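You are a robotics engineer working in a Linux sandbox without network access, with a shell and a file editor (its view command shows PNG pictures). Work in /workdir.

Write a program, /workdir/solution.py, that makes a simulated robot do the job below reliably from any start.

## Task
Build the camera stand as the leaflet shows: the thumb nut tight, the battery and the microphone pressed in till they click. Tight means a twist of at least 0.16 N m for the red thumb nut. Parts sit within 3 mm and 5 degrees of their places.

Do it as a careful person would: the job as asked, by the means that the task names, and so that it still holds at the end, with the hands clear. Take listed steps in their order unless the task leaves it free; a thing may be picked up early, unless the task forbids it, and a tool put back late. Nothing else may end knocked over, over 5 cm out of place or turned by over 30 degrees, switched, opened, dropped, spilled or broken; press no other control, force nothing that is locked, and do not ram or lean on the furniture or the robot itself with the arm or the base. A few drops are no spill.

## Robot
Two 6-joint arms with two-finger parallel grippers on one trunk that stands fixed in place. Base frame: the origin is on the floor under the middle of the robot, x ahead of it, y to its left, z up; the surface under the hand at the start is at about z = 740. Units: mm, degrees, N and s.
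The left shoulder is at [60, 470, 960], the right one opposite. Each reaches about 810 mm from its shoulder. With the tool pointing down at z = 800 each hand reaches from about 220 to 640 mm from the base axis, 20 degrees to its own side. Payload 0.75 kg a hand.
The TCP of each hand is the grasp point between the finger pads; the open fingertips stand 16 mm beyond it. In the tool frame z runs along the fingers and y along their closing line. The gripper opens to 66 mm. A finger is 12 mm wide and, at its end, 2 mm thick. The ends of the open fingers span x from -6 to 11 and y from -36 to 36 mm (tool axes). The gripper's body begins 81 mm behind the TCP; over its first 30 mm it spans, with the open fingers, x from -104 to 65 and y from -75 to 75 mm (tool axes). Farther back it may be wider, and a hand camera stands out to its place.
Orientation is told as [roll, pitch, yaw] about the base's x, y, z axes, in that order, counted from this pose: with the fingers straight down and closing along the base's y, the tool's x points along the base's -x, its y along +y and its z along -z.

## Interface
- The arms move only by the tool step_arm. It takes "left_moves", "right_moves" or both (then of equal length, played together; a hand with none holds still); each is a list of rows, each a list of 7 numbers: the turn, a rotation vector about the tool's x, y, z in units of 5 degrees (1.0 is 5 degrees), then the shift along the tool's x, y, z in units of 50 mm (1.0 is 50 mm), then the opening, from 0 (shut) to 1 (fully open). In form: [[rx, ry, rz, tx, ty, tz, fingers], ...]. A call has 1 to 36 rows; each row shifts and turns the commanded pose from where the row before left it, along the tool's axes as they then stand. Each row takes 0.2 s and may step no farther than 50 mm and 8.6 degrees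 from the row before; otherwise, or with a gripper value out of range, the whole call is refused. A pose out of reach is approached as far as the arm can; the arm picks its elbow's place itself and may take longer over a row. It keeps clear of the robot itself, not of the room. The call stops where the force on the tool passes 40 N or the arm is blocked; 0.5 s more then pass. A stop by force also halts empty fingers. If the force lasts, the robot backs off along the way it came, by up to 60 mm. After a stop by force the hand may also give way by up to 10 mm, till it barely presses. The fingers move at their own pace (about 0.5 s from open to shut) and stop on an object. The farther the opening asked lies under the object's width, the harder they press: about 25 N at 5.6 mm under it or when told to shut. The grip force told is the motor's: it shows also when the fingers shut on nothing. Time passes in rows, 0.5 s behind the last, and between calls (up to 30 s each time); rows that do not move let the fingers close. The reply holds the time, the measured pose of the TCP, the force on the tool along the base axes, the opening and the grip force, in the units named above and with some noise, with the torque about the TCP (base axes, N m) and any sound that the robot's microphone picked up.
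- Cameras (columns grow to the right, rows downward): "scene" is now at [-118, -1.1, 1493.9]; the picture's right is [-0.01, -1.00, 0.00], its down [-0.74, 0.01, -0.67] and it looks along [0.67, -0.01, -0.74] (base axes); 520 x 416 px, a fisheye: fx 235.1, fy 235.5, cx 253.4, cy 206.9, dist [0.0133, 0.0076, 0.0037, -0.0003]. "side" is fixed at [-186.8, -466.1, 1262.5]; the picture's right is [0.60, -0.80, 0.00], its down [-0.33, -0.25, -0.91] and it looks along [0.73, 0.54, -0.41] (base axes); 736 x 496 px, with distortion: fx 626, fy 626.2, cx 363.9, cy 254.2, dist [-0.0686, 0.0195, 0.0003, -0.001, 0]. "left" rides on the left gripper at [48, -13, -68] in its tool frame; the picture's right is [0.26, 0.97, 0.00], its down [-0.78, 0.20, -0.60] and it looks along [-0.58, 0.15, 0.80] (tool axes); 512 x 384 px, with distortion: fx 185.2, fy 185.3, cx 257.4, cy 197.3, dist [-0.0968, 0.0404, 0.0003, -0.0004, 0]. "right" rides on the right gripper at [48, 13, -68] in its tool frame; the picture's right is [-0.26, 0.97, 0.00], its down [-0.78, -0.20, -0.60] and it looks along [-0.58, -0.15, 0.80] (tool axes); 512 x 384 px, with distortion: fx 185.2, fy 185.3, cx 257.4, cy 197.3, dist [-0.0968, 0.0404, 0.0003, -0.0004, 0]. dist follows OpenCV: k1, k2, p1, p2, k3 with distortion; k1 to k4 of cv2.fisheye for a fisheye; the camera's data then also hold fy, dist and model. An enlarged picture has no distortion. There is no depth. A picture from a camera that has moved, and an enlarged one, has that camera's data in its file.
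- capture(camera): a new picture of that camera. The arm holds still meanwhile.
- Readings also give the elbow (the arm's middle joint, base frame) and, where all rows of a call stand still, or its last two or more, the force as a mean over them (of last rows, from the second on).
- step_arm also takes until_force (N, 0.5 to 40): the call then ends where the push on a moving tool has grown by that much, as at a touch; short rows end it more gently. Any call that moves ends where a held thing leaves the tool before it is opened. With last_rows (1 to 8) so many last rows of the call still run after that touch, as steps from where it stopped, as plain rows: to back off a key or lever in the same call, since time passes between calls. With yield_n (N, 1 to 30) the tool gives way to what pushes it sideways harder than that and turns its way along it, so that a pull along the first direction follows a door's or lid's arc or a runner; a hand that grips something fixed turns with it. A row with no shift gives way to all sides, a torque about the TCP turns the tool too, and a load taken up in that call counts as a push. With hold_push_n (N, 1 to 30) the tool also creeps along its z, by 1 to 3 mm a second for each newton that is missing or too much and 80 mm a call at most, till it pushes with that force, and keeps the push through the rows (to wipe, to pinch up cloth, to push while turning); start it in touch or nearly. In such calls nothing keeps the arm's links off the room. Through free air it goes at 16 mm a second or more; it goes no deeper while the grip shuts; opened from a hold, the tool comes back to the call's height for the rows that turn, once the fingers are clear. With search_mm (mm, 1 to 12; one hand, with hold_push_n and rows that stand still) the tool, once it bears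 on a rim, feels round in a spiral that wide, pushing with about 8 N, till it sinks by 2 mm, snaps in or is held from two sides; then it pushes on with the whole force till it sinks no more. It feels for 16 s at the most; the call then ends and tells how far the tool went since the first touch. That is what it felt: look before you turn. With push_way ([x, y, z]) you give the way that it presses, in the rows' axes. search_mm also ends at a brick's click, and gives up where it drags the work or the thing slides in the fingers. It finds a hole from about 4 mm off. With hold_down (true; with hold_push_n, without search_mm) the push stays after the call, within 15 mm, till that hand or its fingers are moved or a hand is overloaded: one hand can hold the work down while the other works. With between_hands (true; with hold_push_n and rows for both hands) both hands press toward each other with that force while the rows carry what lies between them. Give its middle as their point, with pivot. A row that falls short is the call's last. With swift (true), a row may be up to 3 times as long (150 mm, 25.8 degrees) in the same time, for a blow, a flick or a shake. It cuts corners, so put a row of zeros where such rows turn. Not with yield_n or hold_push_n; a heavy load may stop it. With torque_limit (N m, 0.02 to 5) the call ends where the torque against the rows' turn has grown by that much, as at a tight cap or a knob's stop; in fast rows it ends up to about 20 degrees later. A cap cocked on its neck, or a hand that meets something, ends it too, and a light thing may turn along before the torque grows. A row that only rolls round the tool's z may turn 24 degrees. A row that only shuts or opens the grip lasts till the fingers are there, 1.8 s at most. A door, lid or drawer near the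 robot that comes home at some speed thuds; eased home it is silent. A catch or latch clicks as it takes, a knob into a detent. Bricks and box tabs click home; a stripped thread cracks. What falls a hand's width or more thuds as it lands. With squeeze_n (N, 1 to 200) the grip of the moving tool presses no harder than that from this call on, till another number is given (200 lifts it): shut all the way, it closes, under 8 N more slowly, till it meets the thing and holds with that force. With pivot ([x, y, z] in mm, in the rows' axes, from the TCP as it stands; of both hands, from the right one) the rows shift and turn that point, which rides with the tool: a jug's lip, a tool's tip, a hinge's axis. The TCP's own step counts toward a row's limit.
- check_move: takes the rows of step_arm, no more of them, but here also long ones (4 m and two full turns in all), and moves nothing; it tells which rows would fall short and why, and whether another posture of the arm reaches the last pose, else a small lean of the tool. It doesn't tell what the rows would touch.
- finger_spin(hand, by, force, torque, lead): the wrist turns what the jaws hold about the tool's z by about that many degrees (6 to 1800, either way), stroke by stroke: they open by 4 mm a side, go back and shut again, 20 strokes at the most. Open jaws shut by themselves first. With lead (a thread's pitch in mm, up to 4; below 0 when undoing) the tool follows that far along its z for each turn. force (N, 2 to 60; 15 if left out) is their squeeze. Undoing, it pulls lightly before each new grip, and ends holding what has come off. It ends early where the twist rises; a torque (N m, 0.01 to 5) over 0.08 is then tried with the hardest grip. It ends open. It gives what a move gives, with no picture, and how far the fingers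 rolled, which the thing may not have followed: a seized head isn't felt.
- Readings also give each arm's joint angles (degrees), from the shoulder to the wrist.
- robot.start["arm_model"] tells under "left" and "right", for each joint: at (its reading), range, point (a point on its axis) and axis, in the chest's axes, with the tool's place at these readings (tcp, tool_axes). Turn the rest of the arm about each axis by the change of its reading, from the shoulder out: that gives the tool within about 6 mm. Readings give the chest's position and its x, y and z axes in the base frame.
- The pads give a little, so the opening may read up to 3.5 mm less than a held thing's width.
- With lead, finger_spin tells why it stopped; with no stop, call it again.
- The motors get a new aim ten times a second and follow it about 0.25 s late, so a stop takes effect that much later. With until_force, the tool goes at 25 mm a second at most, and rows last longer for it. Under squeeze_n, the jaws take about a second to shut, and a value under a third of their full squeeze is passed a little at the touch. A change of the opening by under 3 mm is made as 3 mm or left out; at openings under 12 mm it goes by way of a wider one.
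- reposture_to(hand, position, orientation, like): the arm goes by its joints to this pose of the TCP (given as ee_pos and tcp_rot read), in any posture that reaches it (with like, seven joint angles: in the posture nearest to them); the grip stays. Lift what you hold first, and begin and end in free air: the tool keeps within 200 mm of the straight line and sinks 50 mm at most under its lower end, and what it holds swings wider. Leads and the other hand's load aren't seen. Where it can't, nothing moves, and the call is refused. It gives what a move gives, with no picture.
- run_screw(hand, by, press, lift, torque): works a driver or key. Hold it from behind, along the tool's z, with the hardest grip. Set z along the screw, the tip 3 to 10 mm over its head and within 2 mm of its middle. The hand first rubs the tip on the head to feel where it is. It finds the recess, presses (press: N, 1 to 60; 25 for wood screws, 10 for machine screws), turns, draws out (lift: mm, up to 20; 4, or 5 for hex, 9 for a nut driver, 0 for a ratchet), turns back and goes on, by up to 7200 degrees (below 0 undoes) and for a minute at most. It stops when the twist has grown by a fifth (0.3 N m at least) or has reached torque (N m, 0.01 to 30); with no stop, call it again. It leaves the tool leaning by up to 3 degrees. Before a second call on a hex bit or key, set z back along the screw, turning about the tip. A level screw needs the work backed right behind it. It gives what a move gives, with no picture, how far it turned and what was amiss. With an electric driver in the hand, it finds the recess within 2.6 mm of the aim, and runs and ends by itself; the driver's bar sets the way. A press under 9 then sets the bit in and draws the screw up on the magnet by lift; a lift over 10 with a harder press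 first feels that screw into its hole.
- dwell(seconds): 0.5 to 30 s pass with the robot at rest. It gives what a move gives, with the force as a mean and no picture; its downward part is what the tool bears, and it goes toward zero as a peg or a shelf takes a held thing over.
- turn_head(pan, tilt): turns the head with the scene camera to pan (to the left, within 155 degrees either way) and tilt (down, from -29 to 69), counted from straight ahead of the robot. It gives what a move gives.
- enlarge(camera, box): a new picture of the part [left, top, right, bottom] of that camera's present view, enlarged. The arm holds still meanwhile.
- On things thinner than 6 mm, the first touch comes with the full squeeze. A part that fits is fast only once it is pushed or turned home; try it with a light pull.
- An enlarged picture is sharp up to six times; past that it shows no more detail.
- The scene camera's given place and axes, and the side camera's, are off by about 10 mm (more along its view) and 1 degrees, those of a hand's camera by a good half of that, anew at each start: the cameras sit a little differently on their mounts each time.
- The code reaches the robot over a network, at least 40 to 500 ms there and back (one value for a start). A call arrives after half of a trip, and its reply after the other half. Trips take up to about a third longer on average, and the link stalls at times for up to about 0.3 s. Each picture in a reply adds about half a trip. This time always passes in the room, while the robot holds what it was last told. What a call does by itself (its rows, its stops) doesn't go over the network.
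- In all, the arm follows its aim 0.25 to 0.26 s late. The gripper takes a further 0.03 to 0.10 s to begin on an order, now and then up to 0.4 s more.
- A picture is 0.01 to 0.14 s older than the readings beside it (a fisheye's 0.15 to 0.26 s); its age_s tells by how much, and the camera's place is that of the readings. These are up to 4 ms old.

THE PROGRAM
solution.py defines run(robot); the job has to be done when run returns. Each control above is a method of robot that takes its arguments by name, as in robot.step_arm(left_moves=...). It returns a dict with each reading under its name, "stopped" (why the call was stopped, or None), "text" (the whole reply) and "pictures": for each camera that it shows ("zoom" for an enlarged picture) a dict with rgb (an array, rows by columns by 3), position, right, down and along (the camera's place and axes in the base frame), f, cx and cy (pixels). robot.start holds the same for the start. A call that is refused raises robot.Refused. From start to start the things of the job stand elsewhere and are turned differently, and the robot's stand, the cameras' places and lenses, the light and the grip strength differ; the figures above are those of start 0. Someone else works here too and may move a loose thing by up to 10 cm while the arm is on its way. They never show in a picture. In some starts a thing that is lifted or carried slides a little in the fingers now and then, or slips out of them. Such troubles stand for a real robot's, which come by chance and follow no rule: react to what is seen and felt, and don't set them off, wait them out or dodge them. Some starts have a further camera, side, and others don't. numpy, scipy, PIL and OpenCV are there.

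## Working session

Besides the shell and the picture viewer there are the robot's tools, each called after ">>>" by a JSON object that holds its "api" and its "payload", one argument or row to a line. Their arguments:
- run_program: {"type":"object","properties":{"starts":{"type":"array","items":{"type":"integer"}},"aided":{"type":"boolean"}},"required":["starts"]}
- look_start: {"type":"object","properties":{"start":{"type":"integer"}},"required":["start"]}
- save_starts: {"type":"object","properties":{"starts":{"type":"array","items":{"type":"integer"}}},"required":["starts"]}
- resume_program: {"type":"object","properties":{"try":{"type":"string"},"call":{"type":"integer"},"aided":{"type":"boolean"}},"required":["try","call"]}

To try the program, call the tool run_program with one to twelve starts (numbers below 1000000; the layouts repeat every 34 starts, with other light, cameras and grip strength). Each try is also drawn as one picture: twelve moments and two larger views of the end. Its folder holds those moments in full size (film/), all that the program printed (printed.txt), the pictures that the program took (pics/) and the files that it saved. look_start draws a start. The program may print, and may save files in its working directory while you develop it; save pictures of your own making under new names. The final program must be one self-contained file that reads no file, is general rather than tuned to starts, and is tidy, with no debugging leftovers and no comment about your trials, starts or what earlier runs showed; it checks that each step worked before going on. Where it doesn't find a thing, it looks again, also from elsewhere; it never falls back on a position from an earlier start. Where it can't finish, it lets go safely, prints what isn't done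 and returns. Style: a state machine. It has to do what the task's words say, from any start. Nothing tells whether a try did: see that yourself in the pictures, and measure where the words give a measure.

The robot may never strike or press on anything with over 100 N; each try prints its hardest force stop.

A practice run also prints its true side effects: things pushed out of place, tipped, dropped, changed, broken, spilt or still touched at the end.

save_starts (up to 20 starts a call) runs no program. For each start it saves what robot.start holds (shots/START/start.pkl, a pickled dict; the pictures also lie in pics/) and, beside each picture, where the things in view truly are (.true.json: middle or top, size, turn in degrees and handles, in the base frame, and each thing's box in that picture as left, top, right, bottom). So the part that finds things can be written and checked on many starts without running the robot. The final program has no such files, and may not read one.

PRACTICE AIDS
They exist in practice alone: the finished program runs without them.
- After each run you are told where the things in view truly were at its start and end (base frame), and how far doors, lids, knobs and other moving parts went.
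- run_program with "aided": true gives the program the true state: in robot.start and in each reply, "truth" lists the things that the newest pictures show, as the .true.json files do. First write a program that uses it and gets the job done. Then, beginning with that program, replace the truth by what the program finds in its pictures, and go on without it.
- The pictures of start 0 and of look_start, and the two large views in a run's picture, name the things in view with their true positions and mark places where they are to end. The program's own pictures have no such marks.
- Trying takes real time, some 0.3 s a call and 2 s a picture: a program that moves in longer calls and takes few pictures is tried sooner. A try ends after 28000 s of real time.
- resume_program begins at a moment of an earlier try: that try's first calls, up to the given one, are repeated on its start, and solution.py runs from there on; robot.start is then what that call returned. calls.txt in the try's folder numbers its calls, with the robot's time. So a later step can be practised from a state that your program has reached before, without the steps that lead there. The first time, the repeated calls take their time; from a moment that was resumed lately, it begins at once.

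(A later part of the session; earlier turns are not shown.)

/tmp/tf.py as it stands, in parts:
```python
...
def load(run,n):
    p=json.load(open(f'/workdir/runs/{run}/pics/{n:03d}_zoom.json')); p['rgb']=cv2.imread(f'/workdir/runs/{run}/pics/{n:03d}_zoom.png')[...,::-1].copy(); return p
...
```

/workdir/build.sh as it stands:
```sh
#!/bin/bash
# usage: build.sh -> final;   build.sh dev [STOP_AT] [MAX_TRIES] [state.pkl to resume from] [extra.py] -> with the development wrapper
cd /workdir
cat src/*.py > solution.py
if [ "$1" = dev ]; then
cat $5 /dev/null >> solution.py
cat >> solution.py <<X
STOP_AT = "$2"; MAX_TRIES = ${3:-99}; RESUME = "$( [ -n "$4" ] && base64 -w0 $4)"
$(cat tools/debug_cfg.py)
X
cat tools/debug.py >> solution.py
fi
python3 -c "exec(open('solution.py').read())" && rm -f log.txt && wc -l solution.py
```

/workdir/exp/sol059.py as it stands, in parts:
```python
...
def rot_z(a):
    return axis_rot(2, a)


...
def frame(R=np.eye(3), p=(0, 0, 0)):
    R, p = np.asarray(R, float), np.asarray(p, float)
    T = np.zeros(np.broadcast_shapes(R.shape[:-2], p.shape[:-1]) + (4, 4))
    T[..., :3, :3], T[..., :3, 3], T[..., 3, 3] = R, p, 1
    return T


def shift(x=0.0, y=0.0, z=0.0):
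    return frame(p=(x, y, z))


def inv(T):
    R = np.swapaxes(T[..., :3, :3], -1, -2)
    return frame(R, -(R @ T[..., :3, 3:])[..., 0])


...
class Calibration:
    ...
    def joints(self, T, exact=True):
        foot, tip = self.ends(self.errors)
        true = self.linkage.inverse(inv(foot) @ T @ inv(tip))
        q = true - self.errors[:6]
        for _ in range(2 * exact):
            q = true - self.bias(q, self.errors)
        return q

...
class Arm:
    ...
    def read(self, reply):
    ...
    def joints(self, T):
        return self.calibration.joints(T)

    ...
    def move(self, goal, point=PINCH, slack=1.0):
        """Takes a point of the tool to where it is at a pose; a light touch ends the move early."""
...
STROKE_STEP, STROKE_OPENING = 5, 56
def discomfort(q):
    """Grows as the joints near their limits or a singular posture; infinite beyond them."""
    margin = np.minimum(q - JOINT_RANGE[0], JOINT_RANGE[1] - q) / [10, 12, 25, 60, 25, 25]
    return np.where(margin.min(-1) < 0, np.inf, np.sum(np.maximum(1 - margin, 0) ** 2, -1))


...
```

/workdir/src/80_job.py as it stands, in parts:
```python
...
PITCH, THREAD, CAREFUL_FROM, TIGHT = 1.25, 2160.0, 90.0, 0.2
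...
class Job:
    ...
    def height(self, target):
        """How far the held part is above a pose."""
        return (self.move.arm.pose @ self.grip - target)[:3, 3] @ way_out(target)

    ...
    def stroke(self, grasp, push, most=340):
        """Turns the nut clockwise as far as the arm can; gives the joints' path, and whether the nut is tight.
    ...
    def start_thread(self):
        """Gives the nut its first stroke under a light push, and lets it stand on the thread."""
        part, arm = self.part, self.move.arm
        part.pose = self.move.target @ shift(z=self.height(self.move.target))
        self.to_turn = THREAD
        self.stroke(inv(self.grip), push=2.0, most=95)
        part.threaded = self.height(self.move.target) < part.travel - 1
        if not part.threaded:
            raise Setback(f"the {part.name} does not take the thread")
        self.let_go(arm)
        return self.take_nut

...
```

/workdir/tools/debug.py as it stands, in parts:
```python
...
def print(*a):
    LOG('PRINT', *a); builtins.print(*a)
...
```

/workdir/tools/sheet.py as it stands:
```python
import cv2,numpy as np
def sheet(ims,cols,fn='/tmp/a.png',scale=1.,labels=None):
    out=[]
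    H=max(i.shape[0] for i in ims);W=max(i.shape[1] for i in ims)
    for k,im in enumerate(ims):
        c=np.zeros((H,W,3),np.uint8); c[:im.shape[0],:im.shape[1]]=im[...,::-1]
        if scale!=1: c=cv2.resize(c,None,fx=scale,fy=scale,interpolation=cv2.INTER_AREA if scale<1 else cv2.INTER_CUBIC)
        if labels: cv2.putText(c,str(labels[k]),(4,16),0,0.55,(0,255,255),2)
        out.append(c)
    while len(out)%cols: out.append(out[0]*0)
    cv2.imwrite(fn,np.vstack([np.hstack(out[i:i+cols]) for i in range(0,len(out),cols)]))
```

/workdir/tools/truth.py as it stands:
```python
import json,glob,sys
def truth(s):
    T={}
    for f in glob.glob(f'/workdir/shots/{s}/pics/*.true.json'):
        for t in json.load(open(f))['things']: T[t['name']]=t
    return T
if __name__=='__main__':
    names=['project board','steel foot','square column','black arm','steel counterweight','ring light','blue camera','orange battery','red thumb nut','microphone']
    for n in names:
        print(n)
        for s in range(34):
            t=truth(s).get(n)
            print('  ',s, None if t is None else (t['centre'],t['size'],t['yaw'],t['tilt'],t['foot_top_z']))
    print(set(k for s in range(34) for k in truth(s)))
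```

>>> {"api": "run_program", "payload": {
  "starts": [4012]
}}

```text
start 4012: the program ran to its end; ended at 1285 s after 660 calls; force stops 0; side effects: none; picture: runs/060_start4012/film.png
truly, at the start (base frame, mm): square column middle [598.0, 372.0, 836.0], turned -90.0 degrees; black arm middle [521.0, 245.0, 767.0], turned 0.0 degrees; steel counterweight middle [411.0, -259.0, 761.0], turned -30.0 degrees; ring light middle [562.0, -237.0, 758.0], turned -85.0 degrees; blue camera middle [339.0, 10.0, 761.0], turned 144.0 degrees; orange battery middle [427.0, 361.0, 762.0], turned -17.0 degrees; red thumb nut middle [703.0, -187.0, 747.0], turned 23.0 degrees; microphone middle [612.0, -90.0, 761.0], turned 179.0 degrees; steel foot middle [518.0, 13.0, 771.0], turned -90.0 degrees; project board middle [523.0, 10.0, 759.0], turned -90.0 degrees
truly, at the end (base frame, mm): square column middle [513.0, 51.0, 846.0], turned 1.0 degrees; black arm middle [514.0, 0.0, 916.0], turned -89.0 degrees; steel counterweight middle [411.0, -259.0, 761.0], turned -30.0 degrees; ring light middle [562.0, -237.0, 758.0], turned -85.0 degrees; blue camera middle [339.0, 10.0, 761.0], turned 144.0 degrees; orange battery middle [512.0, 114.0, 772.0], turned 91.0 degrees; red thumb nut middle [513.0, 50.0, 929.0], turned 76.0 degrees; microphone middle [465.0, -312.0, 761.0], turned 180.0 degrees
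Setback: the right arm was stopped: out of reach.
Setback: the thumb nut is stuck.
seated ['foot', 'batt', 'colu', 'arm', 'thum'] tries [0, 2, 1, 1, 3, 0, 0, 0, 0] real 1273
```

```bash
cd /workdir && n=$(grep -n "== plan thumb" runs/060_start4012/log.txt | head -1 | cut -d: -f1); sed -n "$n,\$p" runs/060_start4012/log.txt | grep -v "fit#\|weigh#" | cut -c1-330 | head -120
```

```text
 534.7  443 == plan thumb nut call 173
 534.7  453   move thumb nut right cost 8.6 snug w 30 final tilts 40 40 [  27.   65.   49.  -19.   27. -160.] [ 47.  51.  42.   8.  49. 160.]
 534.7  453 == reach thumb nut call 173
 569.4  471   settle r from [-1.4 -1.1 -2.2  0.1  0.1  0.3] to [ 0.  -0.  -0.9  0.4 -0.4  0.2] calls 1
 573.3  473   settle r from [-0.2  1.2 -1.   0.2  0.1  0.3] to [ 0.5 -0.1 -1.   0.  -0.1 -0.2] calls 1
 573.3  473 == grasp thumb nut call 180
 579.1  477   width 28.7
 579.1  477 == carry thumb nut call 183
 601.6  497   held: off [ 0.2  4.1 32.1  0.7  1.5  1.5] target moved [ 0.4 -3.   0.4  0.7  0.1 -0. ] grip [-1.8 -2.9  3.6  2.2  0.7  0.2] w 28.7
 601.6  497 == fit thumb nut call 186
 607.7  503   held: off [ 1.1 -0.2 21.2 -0.  -0.1 -0.5] target moved [ 0.5  0.3 -0.3  0.   0.1  0. ] grip [ 0.2 -1.6  1.4  1.8  0.6  0.2] w 28.7
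 617.0  509   settle r from [-0.3 -1.4 -4.2 -0.4  0.4 -0.1] to [-0.2 -0.3 -0.1 -0.2  0.4 -0.1] calls 4
 625.6  519     lower z 11.9 11.7 10.4 9.1 9.1 9.0 9.0 9.1 | Fz -1 2 2 3 2 5 6 5
 625.6  519       end [0.4 1.6 9.1] [ 0.8 -0.3 -0.3] F [-2.3 -2.5  5.3] M [0.01 0.23 0.06] w 28.7
 625.6  519 == start_thread thumb nut call 201
 625.6  521     ! step_arm ['right hand out of reach, approached as far as the arm can: row 3 (row 3: joint 6 at its end (1 is at the shoulder); short by 2.0 mm and 6.0 degrees)']
 627.0  521   COMMAND STOPPED r q [ 49.   48.   45.8  -0.4  46.8 174.3] F [ 5.5  5.3 -0.2] aims [[49.0, 46.0, 46.0, 1.0, 47.0, 170.0]]
 627.0  521 PRINT Setback: the right arm was stopped: out of reach.
 627.0  521 == recover thumb nut call 202
 630.1  525   drift r [ 0.1 -0.  -1.8 -0.3 -0.5 -1.6] q [ 49.  48.  45.   0.  51. 170.] range [ 49.  48.  43.  -0.  48. 171.] [ 49.  48.  45.  -0.  50. 171.]
 635.9  529 PRINT Setback: the thumb nut is stuck.
 635.9  529 == recover thumb nut call 207
 641.7  532 == survey thumb nut call 210
 654.7  541   survey#76
 654.7  541 == plan thumb nut call 213
 654.7  543   move thumb nut left cost 1.0  w 30 final tilts 24 25 [43. 40. 54. -2. 61. -3.] [44. 39. 58. -2. 57. -1.]
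 654.7  543 == reach thumb nut call 213
 679.6  556   settle l from [ 0.1 -0.1 -2.7  0.2 -0.1 -0.1] to [ 0.1  0.2 -0.3  0.3 -0.1 -0.1] calls 1
 684.8  558   settle l from [-0.7  0.  -0.   0.1  0.2  0.3] to [ 0.3 -0.2  1.   0.1 -0.1  0.2] calls 2
 684.8  558 == grasp thumb nut call 221
 690.5  566   width 28.7
 690.5  566 == carry thumb nut call 224
 692.5  573   held: off [-1.   0.9 29.9  0.2  0.3  0.5] target moved [ 0.2 -1.1  0.5  0.7 -0.  -0. ] grip [-0.5  0.3 -0.4 -0.7 -0.5  0. ] w 28.7
 692.5  573 == fit thumb nut call 225
 700.7  588   held: off [-0.5 -0.2 15.9  0.8  0.6  0.2] target moved [ 2.5  0.3  0.4 -0.   0.9  0. ] grip [-0.6 -0.2 -0.6 -0.5  0.  -0. ] w 28.7
 708.0  598   settle l from [ 0.7  0.  -1.3 -0.8 -0.6 -0.2] to [ 0.2  1.4 -3.5 -0.6  0.1 -0.4] calls 4
 711.2  604     lower z 17.8 17.8 17.4 | Fz 2 0 4
 711.2  604       end [ 0.8 -2.4 17.4] [ 0.4 -0.7  0.2] F [ 3.5 -3.9  4. ] M [-0.28  0.    0.03] w 28.7
 714.7  609     wiggle z 13.2 | Fz -3
 714.7  609       end [-2.4 -0.4 13.2] [ 1.3 -0.3 -0.3] F [-4.   3.4 -2.9] M [ 0.06 -0.14  0.03] w 28.7
 720.5  620   held: off [-0.2 -0.3 16.7  0.9  0.5  0.2] target moved [ 1.5  0.5  0.3 -0.2  0.6  0. ] grip [-0.2  0.  -0.4  0.1  0.5 -0.1] w 28.7
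 734.0  638   settle l from [ 0.6  0.1 -2.1 -0.9 -0.5 -0.2] to [ 0.6  1.1  1.7 -1.2  0.2 -0.5] calls 8
 741.3  648     lower z 12.7 12.4 11.8 11.3 11.2 11.0 10.8 | Fz 4 3 7 10 9 10 12
 741.3  648       end [ 1.7 -1.9 10.8] [ 1.4 -1.3  0.1] F [ 2.  -4.5 12.3] M [0.03 0.44 0.06] w 29.0
 744.8  653     wiggle z 10.0 | Fz 5
 744.8  653       end [ 0.6 -0.8 10. ] [ 2.  -1.5 -0.4] F [-5.1  3.9  5.3] M [-0.22 -0.03 -0.06] w 29.0
 752.7  669   held: off [ 3.4 -1.9 17.4  1.7  2.2 -0.4] target moved [-0.9  1.7 -0.8 -0.6 -0.6  0. ] grip [-0.5  0.1 -0.6 -0.   1.6 -0.1] w 29.0
 769.8  691   settle l from [-0.9  0.4  1.9  0.6  0.  -0.6] to [ 0.7  1.6 -3.9 -0.1  0.4 -0.8] calls 9
 777.2  702     lower z 14.7 12.2 12.2 12.4 12.4 12.2 12.2 | Fz -1 3 0 4 6 6 7
 777.2  702       end [-0.4 -2.7 12.2] [ 0.5 -1.2  0.4] F [ 4.5 -6.   7.4] M [-0.04  0.27  0.06] w 29.0
 780.7  706     wiggle z 12.1 | Fz 4
 780.7  706       end [ 0.  -2.5 12.1] [ 0.5 -1.3  0.8] F [-1.8  1.6  3.9] M [-0.16  0.14 -0.01] w 29.0
 784.6  715   held: off [-0.4  0.4  8.5  0.3  0.3  0.5] target moved [-2.  -0.6  0.4 -0.1 -0.5  0. ] grip [-0.7 -0.1 -0.4  0.3  2.9 -0. ] w 29.0
 793.9  722   settle l from [-1.9  2.  -2.6  0.8  0.1 -0.7] to [ 0.4  0.   0.5 -0.1 -0.1  0.3] calls 4
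 800.4  729     lower z 11.5 11.3 11.2 11.2 11.3 11.4 | Fz 2 2 6 6 10 6
 800.4  729       end [ 2.7 -0.4 11.4] [-0.7 -0.6  0.1] F [-4.2  4.4  5.5] M [-0.11 -0.13 -0.01] w 29.0
 803.9  733     wiggle z 11.3 | Fz 9
 803.9  733       end [ 1.7 -0.3 11.3] [-1.  -0.3  0.1] F [1.1 0.4 9.4] M [-0.14 -0.1  -0.03] w 29.0
 807.0  736   settle l from [ 0.5  0.3  1.5  0.2 -0.2  0. ] to [-0.1 -0.4  1.2  0.1 -0.1 -0.3] calls 1
 813.3  743     lower z 11.7 11.6 11.6 11.5 11.3 11.4 | Fz 2 3 3 5 7 8
 813.3  743       end [ 2.8 -0.6 11.4] [-0.6 -0.5  0. ] F [ 0.2 -0.2  8.1] M [0.03 0.16 0.05] w 29.0
 816.8  748     wiggle z 11.1 | Fz 6
 816.8  748       end [ 1.1  0.1 11.1] [-0.6 -0.1 -0. ] F [-2.2  2.5  6.2] M [-0.16 -0.15  0.  ] w 29.0
 821.3  751   settle l from [ 0.  -0.1 -2.7 -0.   0.   0.1] to [0.1 0.  0.7 0.1 0.2 0.2] calls 2
 830.8  763     lower z 11.5 11.2 10.9 10.1 9.8 7.4 7.4 7.4 7.4 | Fz -1 3 2 1 3 5 8 7 8
 830.8  763       end [ 1.2 -1.8  7.4] [-0.5 -0.5 -0.1] F [ 1.6 -0.7  8.1] M [ 0.3   0.25 -0.02] w 29.0
 830.8  763 == start_thread thumb nut call 316
 834.6  769     stroke 2160>2110 xyz [-0.4 -0.  -0.4] [ 0.   0.4 -0.2] w 29.0 Mz 8 10 at 
 840.4  773 == take_nut thumb nut call 321
 848.6  777   drift l [-0.  -0.8  1.9 -0.1 -1.   0.5] q [ 58.  45.  38. -36.  85.  71.] range [ 34.  43.  39. -36.  83. -60.] [58. 44. 40. 22. 84. 72.]
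 851.2  778   move thumb nut left cost -4.6  w 30 final tilts 35 35 [ 54.  48.  43. -36.  76.  73.] [ 54.  48.  43. -36.  76.  73.]
 851.2  778 == screw thumb nut call 323
 851.2  782   at seat: off [-0.5 -0.2  7.8  0.1  0.4 -0. ] to turn 2110
 856.0  784   drift l [-0.1 -0.2  1.5 -0.  -0.9  0.3] q [ 54.  49.  41. -35.  77.  72.] range [ 54.  47.  42. -35.  76.  72.] [ 55.  48.  42. -35.  78.  72.]
 867.0  798     stroke 2110>1995 xyz [-2.6  3.  -2.2] [ 1.2  3.9 -1.5] w 28.7 Mz 10 6 11 17 at 
 886.9  818     stroke 1995>1880 xyz [-1.4  1.3 -0.8] [ 0.2  1.7 -0.1] w 29.0 Mz 13 3 7 17 at 
 909.8  841     stroke 1880>1765 xyz [-2.   2.8 -3.6] [ 1.4  3.8 -2.8] w 28.3 Mz 9 4 10 13 at 
 927.9  862     stroke 1765>1650 xyz [-2.4  1.4  1.7] [0.8 2.8 2.7] w 29.0 Mz 11 1 10 15 at 
 936.5  867 == screw thumb nut call 361
 936.5  871   at seat: off [ 0.2 -0.6  6.5 -0.2 -0.3 -0. ] to turn 1650
 948.5  885     stroke 1650>1535 xyz [-1.8  2.2 -3.2] [ 0.3  2.9 -2.3] w 28.7 Mz 11 -1 10 11 at 
 966.5  905     stroke 1535>1420 xyz [-2.6  2.7 -0.7] [0.1 3.8 0. ] w 28.7 Mz 13 3 11 16 at 
 987.9  926     stroke 1420>1305 xyz [-2.4  2.7 -2.7] [ 0.9  3.5 -2. ] w 28.7 Mz 9 5 11 14 at 
1006.1  945     stroke 1305>1190 xyz [-1.8  1.8 -0.2] [1.1 3.3 0.6] w 28.7 Mz 10 2 11 17 at 
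1014.7  950 == screw thumb nut call 395
1014.7  954   at seat: off [ 0.3 -0.7  4.9 -0.4 -0.3 -0. ] to turn 1190
1028.6  972     stroke 1190>1075 xyz [-2.1  1.5  0.1] [0.7 2.7 0.7] w 28.7 Mz 10 4 13 9 at 
1051.8 1001     stroke 1075>960 xyz [-1.9  0.7  1. ] [0.7 2.5 2. ] w 28.7 Mz 9 0 9 16 at 
1071.6 1023     stroke 960>845 xyz [-2.7  2.7 -2.8] [ 0.4  4.  -2.1] w 28.3 Mz 14 2 14 10 at 
1091.4 1044     stroke 845>730 xyz [-3.3  2.5 -1.1] [ 0.4  3.6 -0.5] w 28.7 Mz 13 2 11 14 at 
1099.9 1050 == screw thumb nut call 433
1099.9 1053   at seat: off [ 0.7 -1.1  3.2 -0.3 -0.2 -0. ] to turn 730
1115.0 1071     stroke 730>615 xyz [-2.5  2.6 -3.9] [ 0.7  4.  -3.1] w 28.3 Mz 11 -1 9 17 at 
1135.0 1094     stroke 615>500 xyz [-3.2  2.  -0.4] [0.4 2.2 0.5] w 28.7 Mz 11 2 7 16 at 
1157.6 1120     stroke 500>385 xyz [-1.6  0.9 -0.9] [ 0.1  2.4 -0.2] w 29.0 Mz 13 5 16 13 at 
1177.2 1143     stroke 385>270 xyz [-0.9  0.9  1.9] [1.2 2.5 2.7] w 28.7 Mz 12 5 11 16 at 
1185.7 1149 == screw thumb nut call 472
1185.7 1152   at seat: off [ 0.7 -1.1  1.7 -0.2 -0.2 -0. ] to turn 270
1199.0 1170     stroke 270>155 xyz [-3.3  1.9 -2.6] [ 0.6  2.8 -2.1] w 29.0 Mz 13 3 13 -4 at 
1229.0 1204     stroke 155>40 xyz [-2.   1.7 -0.1] [0.5 3.  0.8] w 28.7 Mz 11 3 8 12 6 13 12 14 1 6 15 12 18 at 
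1264.3 1253     stroke 40>-12 xyz [-2.2  1.4  2.6] [0.  3.8 3.1] w 29.0 Mz 16 16 20 16 15 18 6 14 17 15 16 13 17 4 23 25 21 25 26 35 32 at [41.2 43.8 46.3 48.8 51.4]
1264.3 1253 == release thumb nut call 524
1270.1 1262   at seat: off [-0.9 -0.2  0.8  0.2  0.4  0. ] to turn -12
1270.1 1262 == survey thumb nut call 527
1283.8 1273   survey#110
1283.8 1273 END {'foot': '[-4.  -3.3  0. ] t0.0 y1', 'battery': '[-10.6 103.5  19. ] t0.0 y1', 'column': '[-9.7 41.4 19. ] t0.0 y1', 'arm': '[ -9.7  41.4 159. ] t0.0 y-89', 'thumb nut': '[ -9.7  41.4 181.4] t0.0 y1', 'counterweight': '[-111.5 -270.1    9.4] t1.4 y1', 'ring light': '[  38.3 -247.2    9.4] t0.4 y2', 'camera': '[-1
```

```bash
cd /workdir && ls runs/060_start4012/s; python3 - <<'X'
import pickle,glob,numpy as np
np.set_printoptions(precision=1,suppress=True)
for f in sorted(glob.glob('runs/060_start4012/s/*thum*')):
    st=pickle.load(open(f,'rb'))
    if st['move'] is None: continue
    a=st['arms'][st['move'][0]]
    print(f.split('/')[-1], a['name'], 'q',a['q'],'rest',a['rest'],'trim',a['trim'], 'cal', st['cal'][st['move'][0]][1][:6])
X
grep -h -A1 "== start_thread" runs/05[5-8]*/log.txt runs/04*/log.txt runs/03[6-9]*/log.txt 2>/dev/null | grep stroke | awk '{print $4}' | sort | uniq -c; sed -n '/thumb nut/,+8p' src/30_parts.py; grep -n "twins" src/30_parts.py
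```

```text
0040_plan_batt.pkl
0079_plan_batt.pkl
0104_fit_batt.pkl
0124_press_batt.pkl
0139_plan_colu.pkl
0159_fit_colu.pkl
0201_plan_arm.pkl
0219_fit_arm.pkl
0251_plan_thum.pkl
0271_fit_thum.pkl
0289_start_thread_thum.pkl
0304_plan_thum.pkl
0323_fit_thum.pkl
0426_start_thread_thum.pkl
0431_take_nut_thum.pkl
0433_screw_thum.pkl
0474_screw_thum.pkl
0511_screw_thum.pkl
0552_screw_thum.pkl
0594_screw_thum.pkl
0271_fit_thum.pkl right q [ 47.2  51.1  34.8   7.6  56.2 160.9] rest [ 47.2  49.2  35.    7.8  55.7 161.1] trim [ 0.  0.  0.  0. -0.  0.] cal [-1.4 -0.5  0.   2.8 -0.1  2. ]
0289_start_thread_thum.pkl right q [ 47.7  48.2  45.9   6.5  46.4 161.4] rest [ 47.7  47.6  46.7   6.5  45.8 161.1] trim [ 0.   0.2  0.4 -0.  -0.2  0.4] cal [-1.5 -0.6  0.   2.8 -0.1  1.9]
0323_fit_thum.pkl left q [44.1 38.2 53.2 -2.3 63.4 -0.5] rest [44.  36.3 52.4 -2.3 63.2 -0.9] trim [ 0.1  0.2 -0.1  0.   0.1 -0.1] cal [ 0.4 -0.   0.4  2.2  0.9  0. ]
0426_start_thread_thum.pkl left q [43.8 35.5 63.3 -1.9 51.4 -1.2] rest [43.7 35.  64.3 -1.7 50.5 -1.6] trim [-0.  -0.1  0.2  0.1 -0.1 -0.4] cal [ 0.4 -0.1  0.5  2.2  0.9  0. ]
0431_take_nut_thum.pkl left q [ 33.8  42.7  38.6  22.   83.2 -60.1] rest [ 33.5  40.9  39.2  22.3  82.7 -60.9] trim [-0.  -0.   0.1  0.1 -0.1 -0.2] cal [ 0.4 -0.1  0.5  2.2  0.9  0. ]
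0433_screw_thum.pkl left q [ 55.   46.8  42.1 -35.4  78.5  72.6] rest [ 55.1  44.8  42.5 -35.8  77.9  72.5] trim [-0.  -0.   0.1  0.  -0.  -0.1] cal [ 0.4 -0.1  0.5  2.2  0.9  0. ]
0474_screw_thum.pkl left q [ 54.3  48.8  42.2 -35.7  76.4  73. ] rest [ 54.2  47.   41.8 -35.8  76.2  72.6] trim [-0.  -0.   0.1  0.  -0.  -0. ] cal [ 0.4 -0.1  0.5  2.2  0.9  0.1]
0511_screw_thum.pkl left q [ 54.3  48.6  41.5 -35.5  76.9  72.6] rest [ 54.2  47.   42.  -35.8  75.9  72.6] trim [-0.  -0.   0.1  0.  -0.1 -0. ] cal [ 0.4 -0.1  0.5  2.1  1.   0.1]
0552_screw_thum.pkl left q [ 54.4  48.3  42.  -35.6  76.4  72.8] rest [ 54.2  46.9  42.4 -35.9  75.6  72.7] trim [-0.  -0.   0.1 -0.  -0.1 -0.1] cal [ 0.4 -0.1  0.5  2.1  1.   0.1]
0594_screw_thum.pkl left q [ 54.3  48.4  42.6 -35.6  75.8  73.1] rest [ 54.1  47.2  42.6 -35.9  75.3  72.9] trim [-0.   0.   0.1  0.  -0.1 -0. ] cal [ 0.4 -0.1  0.5  2.1  1.   0.1]
     18 2160>2070
      1 2160>2075
      1 2160>2090
      1 2160>2100
      2 2160>2105
      1 2160>2110
      5 2160>2115
      1 2160>2120
      6 2160>2125
      1 2160>2130
      2 2160>2135
      1 2160>2140
      2 2160>2145
      1 2160>2150
        self.sway = 2.0 if name in ("ring light", "thumb nut") else 0.8
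        self.can_be_felt = name in ("battery", "thumb nut", "counterweight")
        self.play = spread(0.3, 0.7) if base else spread((0.7, 0.7, 0.05), (0.05, 0.05, 0.3))
        self.pose, self.ink, self.threaded, self.seated = None, np.zeros(4), False, False
        self.sightings, self.felt = [], False

    @property
    def round(self):
        return self.order > 4
        Part("thumb nut", nut_mesh(), RED, (0, 0, 9), 24, [Z, X], 1,
             [((0, 0, 11.5), Y, 30)], "column", shift(0, 0, 162.4), 11.6, "thread"),
        Part("counterweight", tube_mesh(STEEL, (19, 0), (19, 24), (5.5, 24), (4.3, 22.8), (4.3, 0)), STEEL,
             (0, 0, 12), 24, [Z, X], 1, [((0, 0, 14), Y, 38)], "arm", shift(PIN, 0, 7.2), 30),
        Part("ring light", tube_mesh(STEEL, (64, 0), (64, 17), (63, 18), (46.6, 18), (45.6, 17), (45.6, 0), n=64),
             STEEL, (0, 0, 14), 36, [Z], 1, [((0, 54.8, 13), Y, 18.4), ((0, 54.8, 16), Y, 18.4)],
             "arm", shift(CRADLE, 0, 7), 9),
        Part("camera", camera_mesh(), BLUE, (0, 0, 28), 2, [Z, Y, X, -Z, (0, 0.81, 0.59), (0.58, 0, 0.81)], 3,
             [((0, 0, 34), Y, 42), ((0, 0, 34), X, 60), ((0, 0, 28), X, 60)],
121:        self.twins = frame(rot_z(np.arange(order) * 360 / order))
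```

```bash
cd /workdir && grep -h "move thumb nut" runs/05[5-8]*/log.txt | grep -v "cost -" | cut -c12-170; ls tools; sed -n 1,60p tools/dev.py
```

```text
   move thumb nut left cost 0.4  w 30 final tilts 4 5 [66. 59. 53. -4. 68. 72.] [34. 26. 77. -3. 74. 36.]
   move thumb nut right cost 4.7  w 30 RELAY [-120. -120.    9.] t0.0 y45 tilts 0 0 [ 44.  30. 108.  -3.  43.  -1.] [ 59.  55.  59.  -3.  68. -31.]
   move thumb nut left cost 0.4  w 30 final tilts 0 0 [  59.   57.   55.   -1.   69. -122.] [  38.   34.   63.   -1.   84. -127.]
   move thumb nut left cost 0.4  w 30 final tilts 5 5 [66. 57. 56. -3. 65. 55.] [34. 25. 78. -2. 73. 36.]
   move thumb nut right cost 1.9  w 30 final tilts 33 35 [ 67.  42.  95. -49.  45. 113.] [47. 43. 54. -4. 49.  3.]
   move thumb nut right cost 2.9  w 30 final tilts 39 40 [ 49.  27. 136. -79.  41. 147.] [50. 52. 39. -6. 51.  4.]
   move thumb nut right cost 7.1  w 30 RELAY [-120.   -0.    9.] t0.0 y-0 tilts 35 35 [ 21.  67.  42.  10.  39. -10.] [ 68.  59.  56. -30.  43.  61.]
   move thumb nut left cost 0.3  w 30 final tilts 0 0 [ 51.  38.  91.  -1.  51. 123.] [ 38.  34.  63.  -2.  83. 140.]
   move thumb nut right cost 1.5  w 30 final tilts 28 25 [  44.   33.  111.   41.   42. -111.] [51. 43. 50. -5. 64.  7.]
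   move thumb nut right cost 4.9  w 30 RELAY [-120. -170.    9.] t0.0 y90 tilts 2 5 [21. 51. 68. -2. 58. 25.] [ 53.  57.  55.   2.  64. -35.]
   move thumb nut left cost 0.5  w 30 final tilts 5 5 [ 53.  58.  51.   4.  65. 142.] [ 28.  33.  65.   4.  78. 133.]
   move thumb nut right cost 1.3  w 30 final tilts 25 25 [ 34.  30. 113. -37.  43. 120.] [51. 41. 55. -4. 57.  4.]
   move thumb nut right cost 6.6  w 30 RELAY [-120.  -70.    9.] t0.0 y-75 tilts 20 20 [  32.   40.   93.   27.   55. -120.] [ 51.  62.  46.   6.  53. -13.]
   move thumb nut left cost 1.3  w 30 final tilts 25 25 [ 45.  47.  79.  11.  32. -23.] [ 30.  36.  63.   7.  58. -17.]
   move thumb nut left cost 1.5  w 30 final tilts 25 25 [61. 63. 46.  3. 45.  3.] [ 43.  35.  65. -15.  62.  51.]
   move thumb nut right cost 5.8  w 30 RELAY [-120.  -50.    9.] t0.0 y90 tilts 20 20 [ 16.  42.  89. -29.  44.  74.] [56. 50. 71. -8. 41. 10.]
   move thumb nut left cost 0.8  w 30 final tilts 15 15 [ 53.  49.  71.   5.  45. -27.] [39. 39. 56. -1. 69. -6.]
   move thumb nut right cost 5.0  w 30 RELAY [-120. -120.    9.] t0.0 y60 tilts 2 5 [ 35.  25. 120.   2.  33.  10.] [ 51.  56.  55.   7.  65. -35.]
   move thumb nut left cost 0.6  w 30 final tilts 10 10 [57. 58. 52. -9. 64. 48.] [ 33.  38.  57.   3.  78. -25.]
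   move thumb nut right cost 2.1  w 30 final tilts 36 35 [  20.   46.   85.   47.   59. -113.] [52. 46. 47. -4. 55. 11.]
   move thumb nut left cost 0.6  w 30 final tilts 6 5 [  52.   42.   83.   -1.   54. -127.] [ 38.  39.  54.   7.  86. 141.]
   move thumb nut left cost 3.0  w 30 final tilts 47 45 [ 72.  64.  53. -51.  42.  75.] [ 53.  25.  90. -49.  49.  82.]
   move thumb nut left cost 1.6  w 30 final tilts 30 30 [61. 60. 54.  2. 35.  6.] [ 44.  33.  70. -20.  56.  56.]
   move thumb nut right cost 6.1  w 30 RELAY [-120.   -0.    9.] t0.0 y135 tilts 25 25 [ 17.  56.  63. -24.  78. 125.] [ 62.  58.  57. -20.  46.  37.]
   move thumb nut left cost 0.8  w 30 final tilts 15 15 [ 48.  44.  82.  12.  42. -51.] [39. 39. 56. -1. 69. -6.]
   move thumb nut right cost 4.9  w 30 RELAY [-120. -170.    9.] t0.0 y75 tilts 3 5 [21. 50. 69. -1. 57.  9.] [ 53.  56.  55.   2.  64. -35.]
   move thumb nut left cost 0.5  w 30 final tilts 5 5 [ 53.  58.  52.   4.  65. 141.] [ 28.  33.  65.   4.  77. 131.]
   move thumb nut left cost 0.5  w 30 final tilts 10 10 [ 64.  44.  83. -12.  54.  92.] [ 40.  35.  61.   4.  75. -18.]
   move thumb nut left cost 3.2  w 30 final tilts 27 30 [ 72.  60.  52. -23.  50.  51.] [ 47.  24.  84. -21.  50.  41.]
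   move thumb nut right cost 1.4  w 30 final tilts 25 25 [ 40.  24. 124. -39.  39. 133.] [56. 42. 50.  2. 59. -2.]
ba.py
debug.py
debug_cfg.py
dev.py
ed.py
gm.py
gm2.py
lg.sh
pics.py
pm.py
sheet.py
show.py
st.py
truth.py
import sys,glob,pickle,json,time,os
sys.path.insert(0,'/workdir/tools')
from sheet import sheet
from truth import truth
for _f in sorted(glob.glob(os.environ.get('SRC','/workdir/src/*.py'))): exec(compile(open(_f).read(),_f,'exec'))
np.set_printoptions(precision=2,suppress=True,linewidth=170)
def told(p):
    R=np.c_[p['right'],p['down'],p['along']]; U,_,V=np.linalg.svd(R); return frame(U@V,p['position'])
def pinhole(p):
    if 'dist' not in p: return p
    K=np.array([[p['f'],0,p['cx']-.5],[0,p['fy'],p['cy']-.5],[0,0,1]]); N=K.copy(); N[0,0]=N[1,1]=175
    h,w=p['rgb'].shape[:2]
    m=cv2.initUndistortRectifyMap(K,np.array(p['dist']),None,N,(w,h),cv2.CV_32FC1)
    q=dict(p); q['rgb']=cv2.remap(p['rgb'],*m,cv2.INTER_CUBIC); q['f']=175; q.pop('dist'); return q
def overlay(v,bodies,gamma=0.6,scale=1,col=(255,0,255),crop=None):
    im=(255*(v.rgb/255.)**gamma).astype(np.uint8)
    e=cv2.morphologyEx(v.hidden,cv2.MORPH_GRADIENT,np.ones((2,2),np.uint8)); im[e>0]=(0,255,255)
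    if scale!=1: im=cv2.resize(im,None,fx=scale,fy=scale,interpolation=cv2.INTER_CUBIC)
    for b in bodies:
        o=Outline(v,b,bodies,np.zeros(3),5000)
        for u in (o.uv+.5)*scale-.5:
            im[int(round(u[1])),int(round(u[0]))]=col
    return im
def plot(panels,W=1400,H=170,out='/tmp/a.png'):
    ims=[]
    for series in panels:
        im=np.full((H,W,3),255,np.uint8); lo=min(np.min(s) for s in series); hi=max(np.max(s) for s in series)+1e-6
        Y=lambda v:H-8-(v-lo)/(hi-lo)*(H-16)
        cv2.line(im,(0,int(Y(0))),(W,int(Y(0))),(200,200,200)); cv2.line(im,(0,H-1),(W,H-1),(0,0,0))
        for s,c in zip(series,((220,0,0),(0,0,220),(0,150,0),(0,0,0),(200,0,200))):
            p=np.c_[np.linspace(50,W-5,len(s)),Y(np.array(s))].astype(np.int32); cv2.polylines(im,[p],False,c,1,cv2.LINE_AA)
        cv2.putText(im,'%.2f'%hi,(0,14),0,.45,(0,0,0)); cv2.putText(im,'%.2f'%lo,(0,H-6),0,.45,(0,0,0)); ims.append(im)
    cv2.imwrite(out,np.vstack(ims))
```

```bash
cd /workdir && python3 - <<'X'
p='src/80_job.py'; s=open(p).read()
old='''        """Gives the nut its first stroke under a light push, and lets it stand on the thread."""
        part, arm = self.part, self.move.arm
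        part.pose = self.move.target @ shift(z=self.height(self.move.target))
        self.to_turn = THREAD
        self.stroke(inv(self.grip), push=2.0, most=95)
'''
new='''        """Lets the nut stand on the thread, after a first stroke under a light push if the joints allow one."""
        part, arm = self.part, self.move.arm
        part.pose = self.move.target @ shift(z=self.height(self.move.target))
        part.threaded, self.to_turn = True, THREAD
        if discomfort(arm.joints(part.pose @ frame(rot_z(-2 * STROKE_STEP)) @ inv(self.grip))) < np.inf:
            self.stroke(inv(self.grip), push=2.0, most=95)
'''
assert s.count(old)==1; open(p,'w').write(s.replace(old,new))
X
sed -n 100,190p src/30_parts.py
./build.sh dev counterweight 99 runs/060_start4012/s/0289_start_thread_thum.pkl
```

```text
class Part:
    """A part of the kit, and what is known of it at present.

    anchor: the middle of its main patch of colour. order: how many turns about its z leave it the same.
    ups: its directions that can point up when it lies about; the steady ones come first.
    pinches: (point, closing axis, width) for the fingertips. seat: its pose on the part named base.
    travel: how far it moves from the first touch to its seat. fastening: what is done to it there.
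    can_be_felt: it is small enough to be hidden by a cloth, and stands firm under a touch on its flat top.
    """

    def __init__(self, name, mesh, colour, anchor, order, ups, steady, pinches, base, seat, travel, fastening=None):
        self.name, self.mesh, self.colour, self.anchor = name, mesh, colour, np.array(anchor, float)
        self.order, self.ups, self.steady, self.pinches = order, unit(ups), steady, pinches
        self.base, self.seat, self.travel, self.fastening = base, seat, travel, fastening
        self.corners = np.unique(mesh.quads.reshape(-1, 3).round(2), axis=0)
        self.skin = mesh.surface(3.0)[0]
        self.dabs, faces = mesh.surface(3.0 * np.sqrt(len(self.skin) / 150))
        self.dab_colours = mesh.colours[faces]
        self.radius = np.linalg.norm(self.corners - self.anchor, axis=1).max()
        self.sprawl = np.linalg.norm((self.corners - self.anchor) @ rot_between(self.ups[0], UP)[:2].T, axis=1).max()
        self.twins = frame(rot_z(np.arange(order) * 360 / order))
        self.rise = max(45.0, travel + 25)
        self.entry = 2.0 if fastening == "thread" else 4.0
        self.sway = 2.0 if name in ("ring light", "thumb nut") else 0.8
        self.can_be_felt = name in ("battery", "thumb nut", "counterweight")
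        self.play = spread(0.3, 0.7) if base else spread((0.7, 0.7, 0.05), (0.05, 0.05, 0.3))
        self.pose, self.ink, self.threaded, self.seated = None, np.zeros(4), False, False
        self.sightings, self.felt = [], False

    @property
    def round(self):
        return self.order > 4

    def found_at(self, pose, felt=False):
        """Notes that the part has been seen, or felt, lying loose at a new pose."""
        self.pose, self.ink, self.threaded, self.seated = pose, np.zeros(4), False, False
        self.sightings, self.felt = self.sightings + [self.middle()], felt

    def left_its_place(self):
        self.pose, self.felt = None, False

    def chain(self):
        """The parts that carry this one in the stand, from the foot up, and itself."""
        return (self.base.chain() if self.base else ()) + (self,)

    def place(self):
        """Its pose in the finished stand."""
        return self.base.place() @ self.seat if self.base else self.pose

    def middle(self, pose=None):
        return apply(self.pose if pose is None else pose, self.anchor)

    def lying(self, up, yaw, x, y):
        """Its pose when it lies with its anchor over x, y."""
        R = rot_z(yaw) @ rot_between(up, UP)
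        height = floor(np.array([x, y])) - ((self.corners - self.anchor) @ R[2]).min()
        return frame(R, (x, y, height)) @ shift(*-self.anchor)

    def yaws(self, up, step):
        """The turns about the vertical that give different looks."""
        if up[2] > 0.999:
            return [0.0] if self.round else np.arange(0, 360 / self.order, step)
        return np.arange(0, 360, step)

    def nearest_twin(self, pose, like):
        """Of the poses that look the same as pose, the one nearest to like."""
        M = pose[:3, :3].T @ like[:3, :3]
        turn = np.degrees(np.arctan2(M[1, 0] - M[0, 1], M[0, 0] + M[1, 1]))
        if not self.round:
            turn = np.round(turn * self.order / 360) * 360 / self.order
        return pose @ frame(rot_z(turn))


def make_kit():
    """The parts by their names, in the leaflet's order."""
    X, Y, Z = np.eye(3)
    parts = [
        Part("foot", foot_mesh(), BLACK, (-5, 2.5, FOOT), 1, [Z], 1, [], None, np.eye(4), 0),
        Part("battery", Mesh().block(ORANGE, 28, 13, 0, 26, 1.3), ORANGE, (0, 0, 13), 2, [Z, Y, X, -Z], 2,
             [((0, 0, 23), Y, 26), ((0, 0, 23), X, 56), ((0, 0, 13), X, 56), ((0, 0, 13), Z, 26)],
             "foot", shift(*TRAY, FOOT), 10, "click"),
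        Part("column", column_mesh(), STEEL, (0, 0, 80), 4, [Z, X], 2,
             [((0, 0, 85), Y, 20), ((0, 0, 120), Y, 20)], "foot", shift(*SOCKET, FOOT), 34),
        Part("arm", arm_mesh(), BLACK, (CRADLE, 0, 9), 1, [Z], 1,
             [((0, 0, 13), Y, 30), ((0, 0, 18), X, 30)], "column", frame(rot_z(-90), (0, 0, 140)), 22),
        Part("thumb nut", nut_mesh(), RED, (0, 0, 9), 24, [Z, X], 1,
             [((0, 0, 11.5), Y, 30)], "column", shift(0, 0, 162.4), 11.6, "thread"),
        Part("counterweight", tube_mesh(STEEL, (19, 0), (19, 24), (5.5, 24), (4.3, 22.8), (4.3, 0)), STEEL,
             (0, 0, 12), 24, [Z, X], 1, [((0, 0, 14), Y, 38)], "arm", shift(PIN, 0, 7.2), 30),
        Part("ring light", tube_mesh(STEEL, (64, 0), (64, 17), (63, 18), (46.6, 18), (45.6, 17), (45.6, 0), n=64),
2785 solution.py
```

>>> {"api": "resume_program", "payload": {
  "try": "060_start4012",
  "call": 289
}}

```text
start 4012: the program ran to its end; ended at 1250 s after 313 calls; force stops 0; side effects: none; picture: runs/061_start4012/film.png
truly, at the start (base frame, mm): square column middle [598.0, 372.0, 836.0], turned -90.0 degrees; black arm middle [521.0, 245.0, 767.0], turned 0.0 degrees; steel counterweight middle [411.0, -259.0, 761.0], turned -30.0 degrees; ring light middle [562.0, -237.0, 758.0], turned -85.0 degrees; blue camera middle [339.0, 10.0, 761.0], turned 144.0 degrees; orange battery middle [427.0, 361.0, 762.0], turned -17.0 degrees; red thumb nut middle [703.0, -187.0, 747.0], turned 23.0 degrees; microphone middle [612.0, -90.0, 761.0], turned 179.0 degrees; steel foot middle [518.0, 13.0, 771.0], turned -90.0 degrees; project board middle [523.0, 10.0, 759.0], turned -90.0 degrees
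truly, at the end (base frame, mm): square column middle [518.0, 54.0, 846.0], turned 0.0 degrees; black arm middle [518.0, 2.0, 916.0], turned -90.0 degrees; steel counterweight middle [411.0, -259.0, 761.0], turned -30.0 degrees; ring light middle [562.0, -237.0, 758.0], turned -85.0 degrees; blue camera middle [339.0, 10.0, 761.0], turned 144.0 degrees; orange battery middle [518.0, 117.0, 772.0], turned 90.0 degrees; red thumb nut middle [518.0, 53.0, 929.0], turned 75.0 degrees; microphone middle [465.0, -312.0, 761.0], turned 180.0 degrees
Setback: something is in the way of the left hand.
seated ['foot', 'batt', 'colu', 'arm', 'thum'] tries [0, 0, 0, 0, 2, 0, 0, 0, 0] real 1030
```

```bash
cd /workdir && grep -v "fit#\|weigh#" runs/061_start4012/log.txt | cut -c1-300 | head -70
```

```text
   0.0  392 == start_thread thumb nut call None
 634.7  402 == take_nut thumb nut call 3
 664.2  417   move thumb nut left cost -4.6  w 30 final tilts 45 45 [ 57.  50.  43. -47.  77.  82.] [ 57.  50.  43. -47.  77.  82.]
 664.2  417 == screw thumb nut call 9
 664.2  420   at seat: off [-0.9 -0.1  8.  -0.   0.2  0. ] to turn 2160
 674.2  431     stroke 2160>2100 xyz [-2.8  2.6 -1.4] [-2.7  3.8 -1.2] w 28.3 Mz 15 5 at 
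 696.2  457     stroke 2100>1975 xyz [-1.2 -0.1  0.3] [0.7 2.  1.4] w 28.7 Mz 18 6 11 20 19 -8 at 
 720.0  482     stroke 1975>1850 xyz [-2.6  0.9 -0.4] [0.2 3.4 0.8] w 28.7 Mz 14 6 14 13 16 at 
 743.5  508     stroke 1850>1725 xyz [-1.3 -0.3 -1. ] [0.6 0.9 0. ] w 28.7 Mz 16 2 15 19 21 20 at 
 753.4  514 == screw thumb nut call 50
 753.4  518   at seat: off [ 0.4 -0.5  6.7 -0.1 -0.2 -0. ] to turn 1725
 765.2  529     stroke 1725>1665 xyz [-2.7  1.3  0.5] [-1.9  2.5  0.5] w 28.7 Mz 19 3 at 
 782.9  552     stroke 1665>1540 xyz [-3.2  0.6  0.3] [-0.6  2.6  1.2] w 28.7 Mz 6 0 13 17 16 at 
 794.6  559   MOVE FAILED l error [-1.2 -0.3 -8.8  0.5  0.4 -0.2] from [ 56.5  49.7  43.5 -46.9  76.5  82.6] q [ 56.5  49.8  42.7 -46.9  76.9  82.3] goal q [ 56.6  50.2  43.6 -47.   76.4  82.7] rest [ 56.6  48.6  43.1 -47.3  76.4  82.7] trim [ 0.  -0.   0.1 -0.  -0.   0. ] F [-2.1  2.5  1.3]
 794.6  559 PRINT Setback: something is in the way of the left hand.
 794.6  559 == recover thumb nut call 68
 800.5  562 == survey thumb nut call 71
 812.9  575   survey#9
 812.9  575 == take_nut thumb nut call 73
 834.7  584   move thumb nut left cost -4.4  w 30 final tilts 45 45 [ 57.  50.  44. -47.  76.  83.] [ 57.  50.  44. -47.  76.  83.]
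 834.7  584 == screw thumb nut call 77
 834.7  588   at seat: off [-0.8  0.   6.1  0.1  0.2  0. ] to turn 1540
 845.2  598     stroke 1540>1480 xyz [-1.5  1.1  1.6] [-1.   2.4  1.6] w 28.3 Mz 16 2 at 
 860.9  613     stroke 1480>1420 xyz [-2.6  2.3  0.1] [-1.8  3.4  0.4] w 28.3 Mz 14 7 at 
 873.5  627     stroke 1420>1360 xyz [-1.4  1.5  1.7] [-0.8  1.8  2. ] w 28.7 Mz 14 7 at 
 886.1  640     stroke 1360>1300 xyz [-2.2  2.3 -2.9] [-2.   2.7 -2.7] w 28.3 Mz 7 4 at 
 898.8  655     stroke 1300>1240 xyz [-1.8  2.2  3.3] [-1.7  2.5  4. ] w 28.3 Mz 17 2 at 
 911.5  668     stroke 1240>1180 xyz [-2.6  3.2  0.3] [-2.3  3.9  0.5] w 28.3 Mz 16 3 at 
 918.5  672 == screw thumb nut call 116
 918.5  676   at seat: off [-0.3 -1.1  4.6 -0.2  0.2 -0. ] to turn 1180
 930.0  686     stroke 1180>1120 xyz [-2.8  2.3 -0.3] [-2.6  3.4  0.3] w 28.7 Mz 13 0 at 
 944.5  699     stroke 1120>1060 xyz [-1.9  2.8  0.1] [-1.3  3.6  0.3] w 28.3 Mz 16 -2 at 
 957.1  712     stroke 1060>1000 xyz [-2.5  2.6 -1.6] [-1.8  3.3 -1.3] w 28.7 Mz 15 3 at 
 973.0  728     stroke 1000>940 xyz [-2.2  2.1 -1.5] [-2.   3.3 -1.4] w 28.3 Mz 16 5 at 
 987.3  741     stroke 940>880 xyz [-1.7  2.7  0.1] [-1.3  3.2  0.6] w 28.3 Mz 14 6 at 
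1001.6  755     stroke 880>820 xyz [-1.6  1.6  0.2] [-1.2  1.8  0.6] w 28.7 Mz 17 0 at 
1008.5  760 == screw thumb nut call 159
1008.5  764   at seat: off [-0.4 -0.9  3.7 -0.4  0.1 -0. ] to turn 820
1020.3  775     stroke 820>760 xyz [-2.6  2.4 -0.4] [-2.5  3.2 -0.1] w 28.7 Mz 14 5 at 
1035.9  788     stroke 760>700 xyz [-1.1  2.  -1. ] [-0.5  2.9 -0.7] w 28.3 Mz 19 4 at 
1050.3  803     stroke 700>640 xyz [-1.4  2.2  0. ] [-0.6  3.2  0.6] w 28.7 Mz 18 -1 at 
1064.6  817     stroke 640>580 xyz [-1.5  2.1  0.1] [-1.2  3.7  0.3] w 28.7 Mz 17 6 at 
1078.8  832     stroke 580>520 xyz [-1.2  1.7 -1.3] [-1.2  2.7 -1.2] w 28.7 Mz 13 4 at 
1091.7  847     stroke 520>460 xyz [-0.8  1.2  1.7] [-0.6  1.8  1.9] w 28.7 Mz 14 6 at 
1098.7  852 == screw thumb nut call 202
1098.7  856   at seat: off [-0.6 -1.1  2.3 -0.3 -0.   0. ] to turn 460
1107.0  866     stroke 460>400 xyz [-1.9  1.2  0.2] [-1.2  2.8  0.6] w 29.0 Mz 18 7 at 
1121.2  880     stroke 400>340 xyz [-0.6  1.8 -0.2] [-0.2  2.3  0.2] w 28.7 Mz 15 -1 at 
1133.9  894     stroke 340>280 xyz [-1.9  1.8  0.6] [-1.8  2.   0.9] w 28.7 Mz 14 0 at 
1146.5  906     stroke 280>220 xyz [-0.9  2.   2.5] [-0.3  2.   2.9] w 29.0 Mz 19 5 at 
1159.1  921     stroke 220>160 xyz [-2.3  3.3 -1.3] [-2.2  3.8 -1.1] w 28.7 Mz 12 5 at 
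1173.5  935     stroke 160>100 xyz [-1.   1.9  2.1] [-0.7  2.1  2.7] w 28.7 Mz 4 6 at 
1180.4  940 == screw thumb nut call 240
1180.4  943   at seat: off [-0.5 -1.1  0.9 -0.2  0.  -0. ] to turn 100
1200.6  968     stroke 100>40 xyz [-1.5  1.7  0.3] [-0.8  3.1  0.9] w 29.0 Mz 16 14 15 18 18 13 16 11 12 13 12 7 10 at 
1229.0 1009     stroke 40>-8 xyz [-1.3  0.8  0.7] [-0.6  3.   1.4] w 28.7 Mz 23 19 23 20 21 -4 19 17 21 19 19 24 27 27 12 33 35 35 36 at [36.5 38.6 41.2 43.7 46.3]
1229.0 1009 == release thumb nut call 278
1235.0 1018   at seat: off [-1.3 -0.1  0.9  0.2  0.2  0. ] to turn -8
1235.0 1018 == survey thumb nut call 281
1249.1 1030   survey#34
1249.1 1030 END {'foot': '[0. 0. 0.] t0.0 y0', 'battery': '[ -5.  106.9  19. ] t0.0 y0', 'column': '[-5.  44.8 19. ] t0.0 y0', 'arm': '[ -5.   44.8 159. ] t0.0 y-90', 'thumb nut': '[ -5.   44.8 181.4] t0.0 y0', 'counterweight': '[-111.5 -270.1    9.4] t1.4 y1', 'ring light': '[  38.3 -247.2    9.4] 
```

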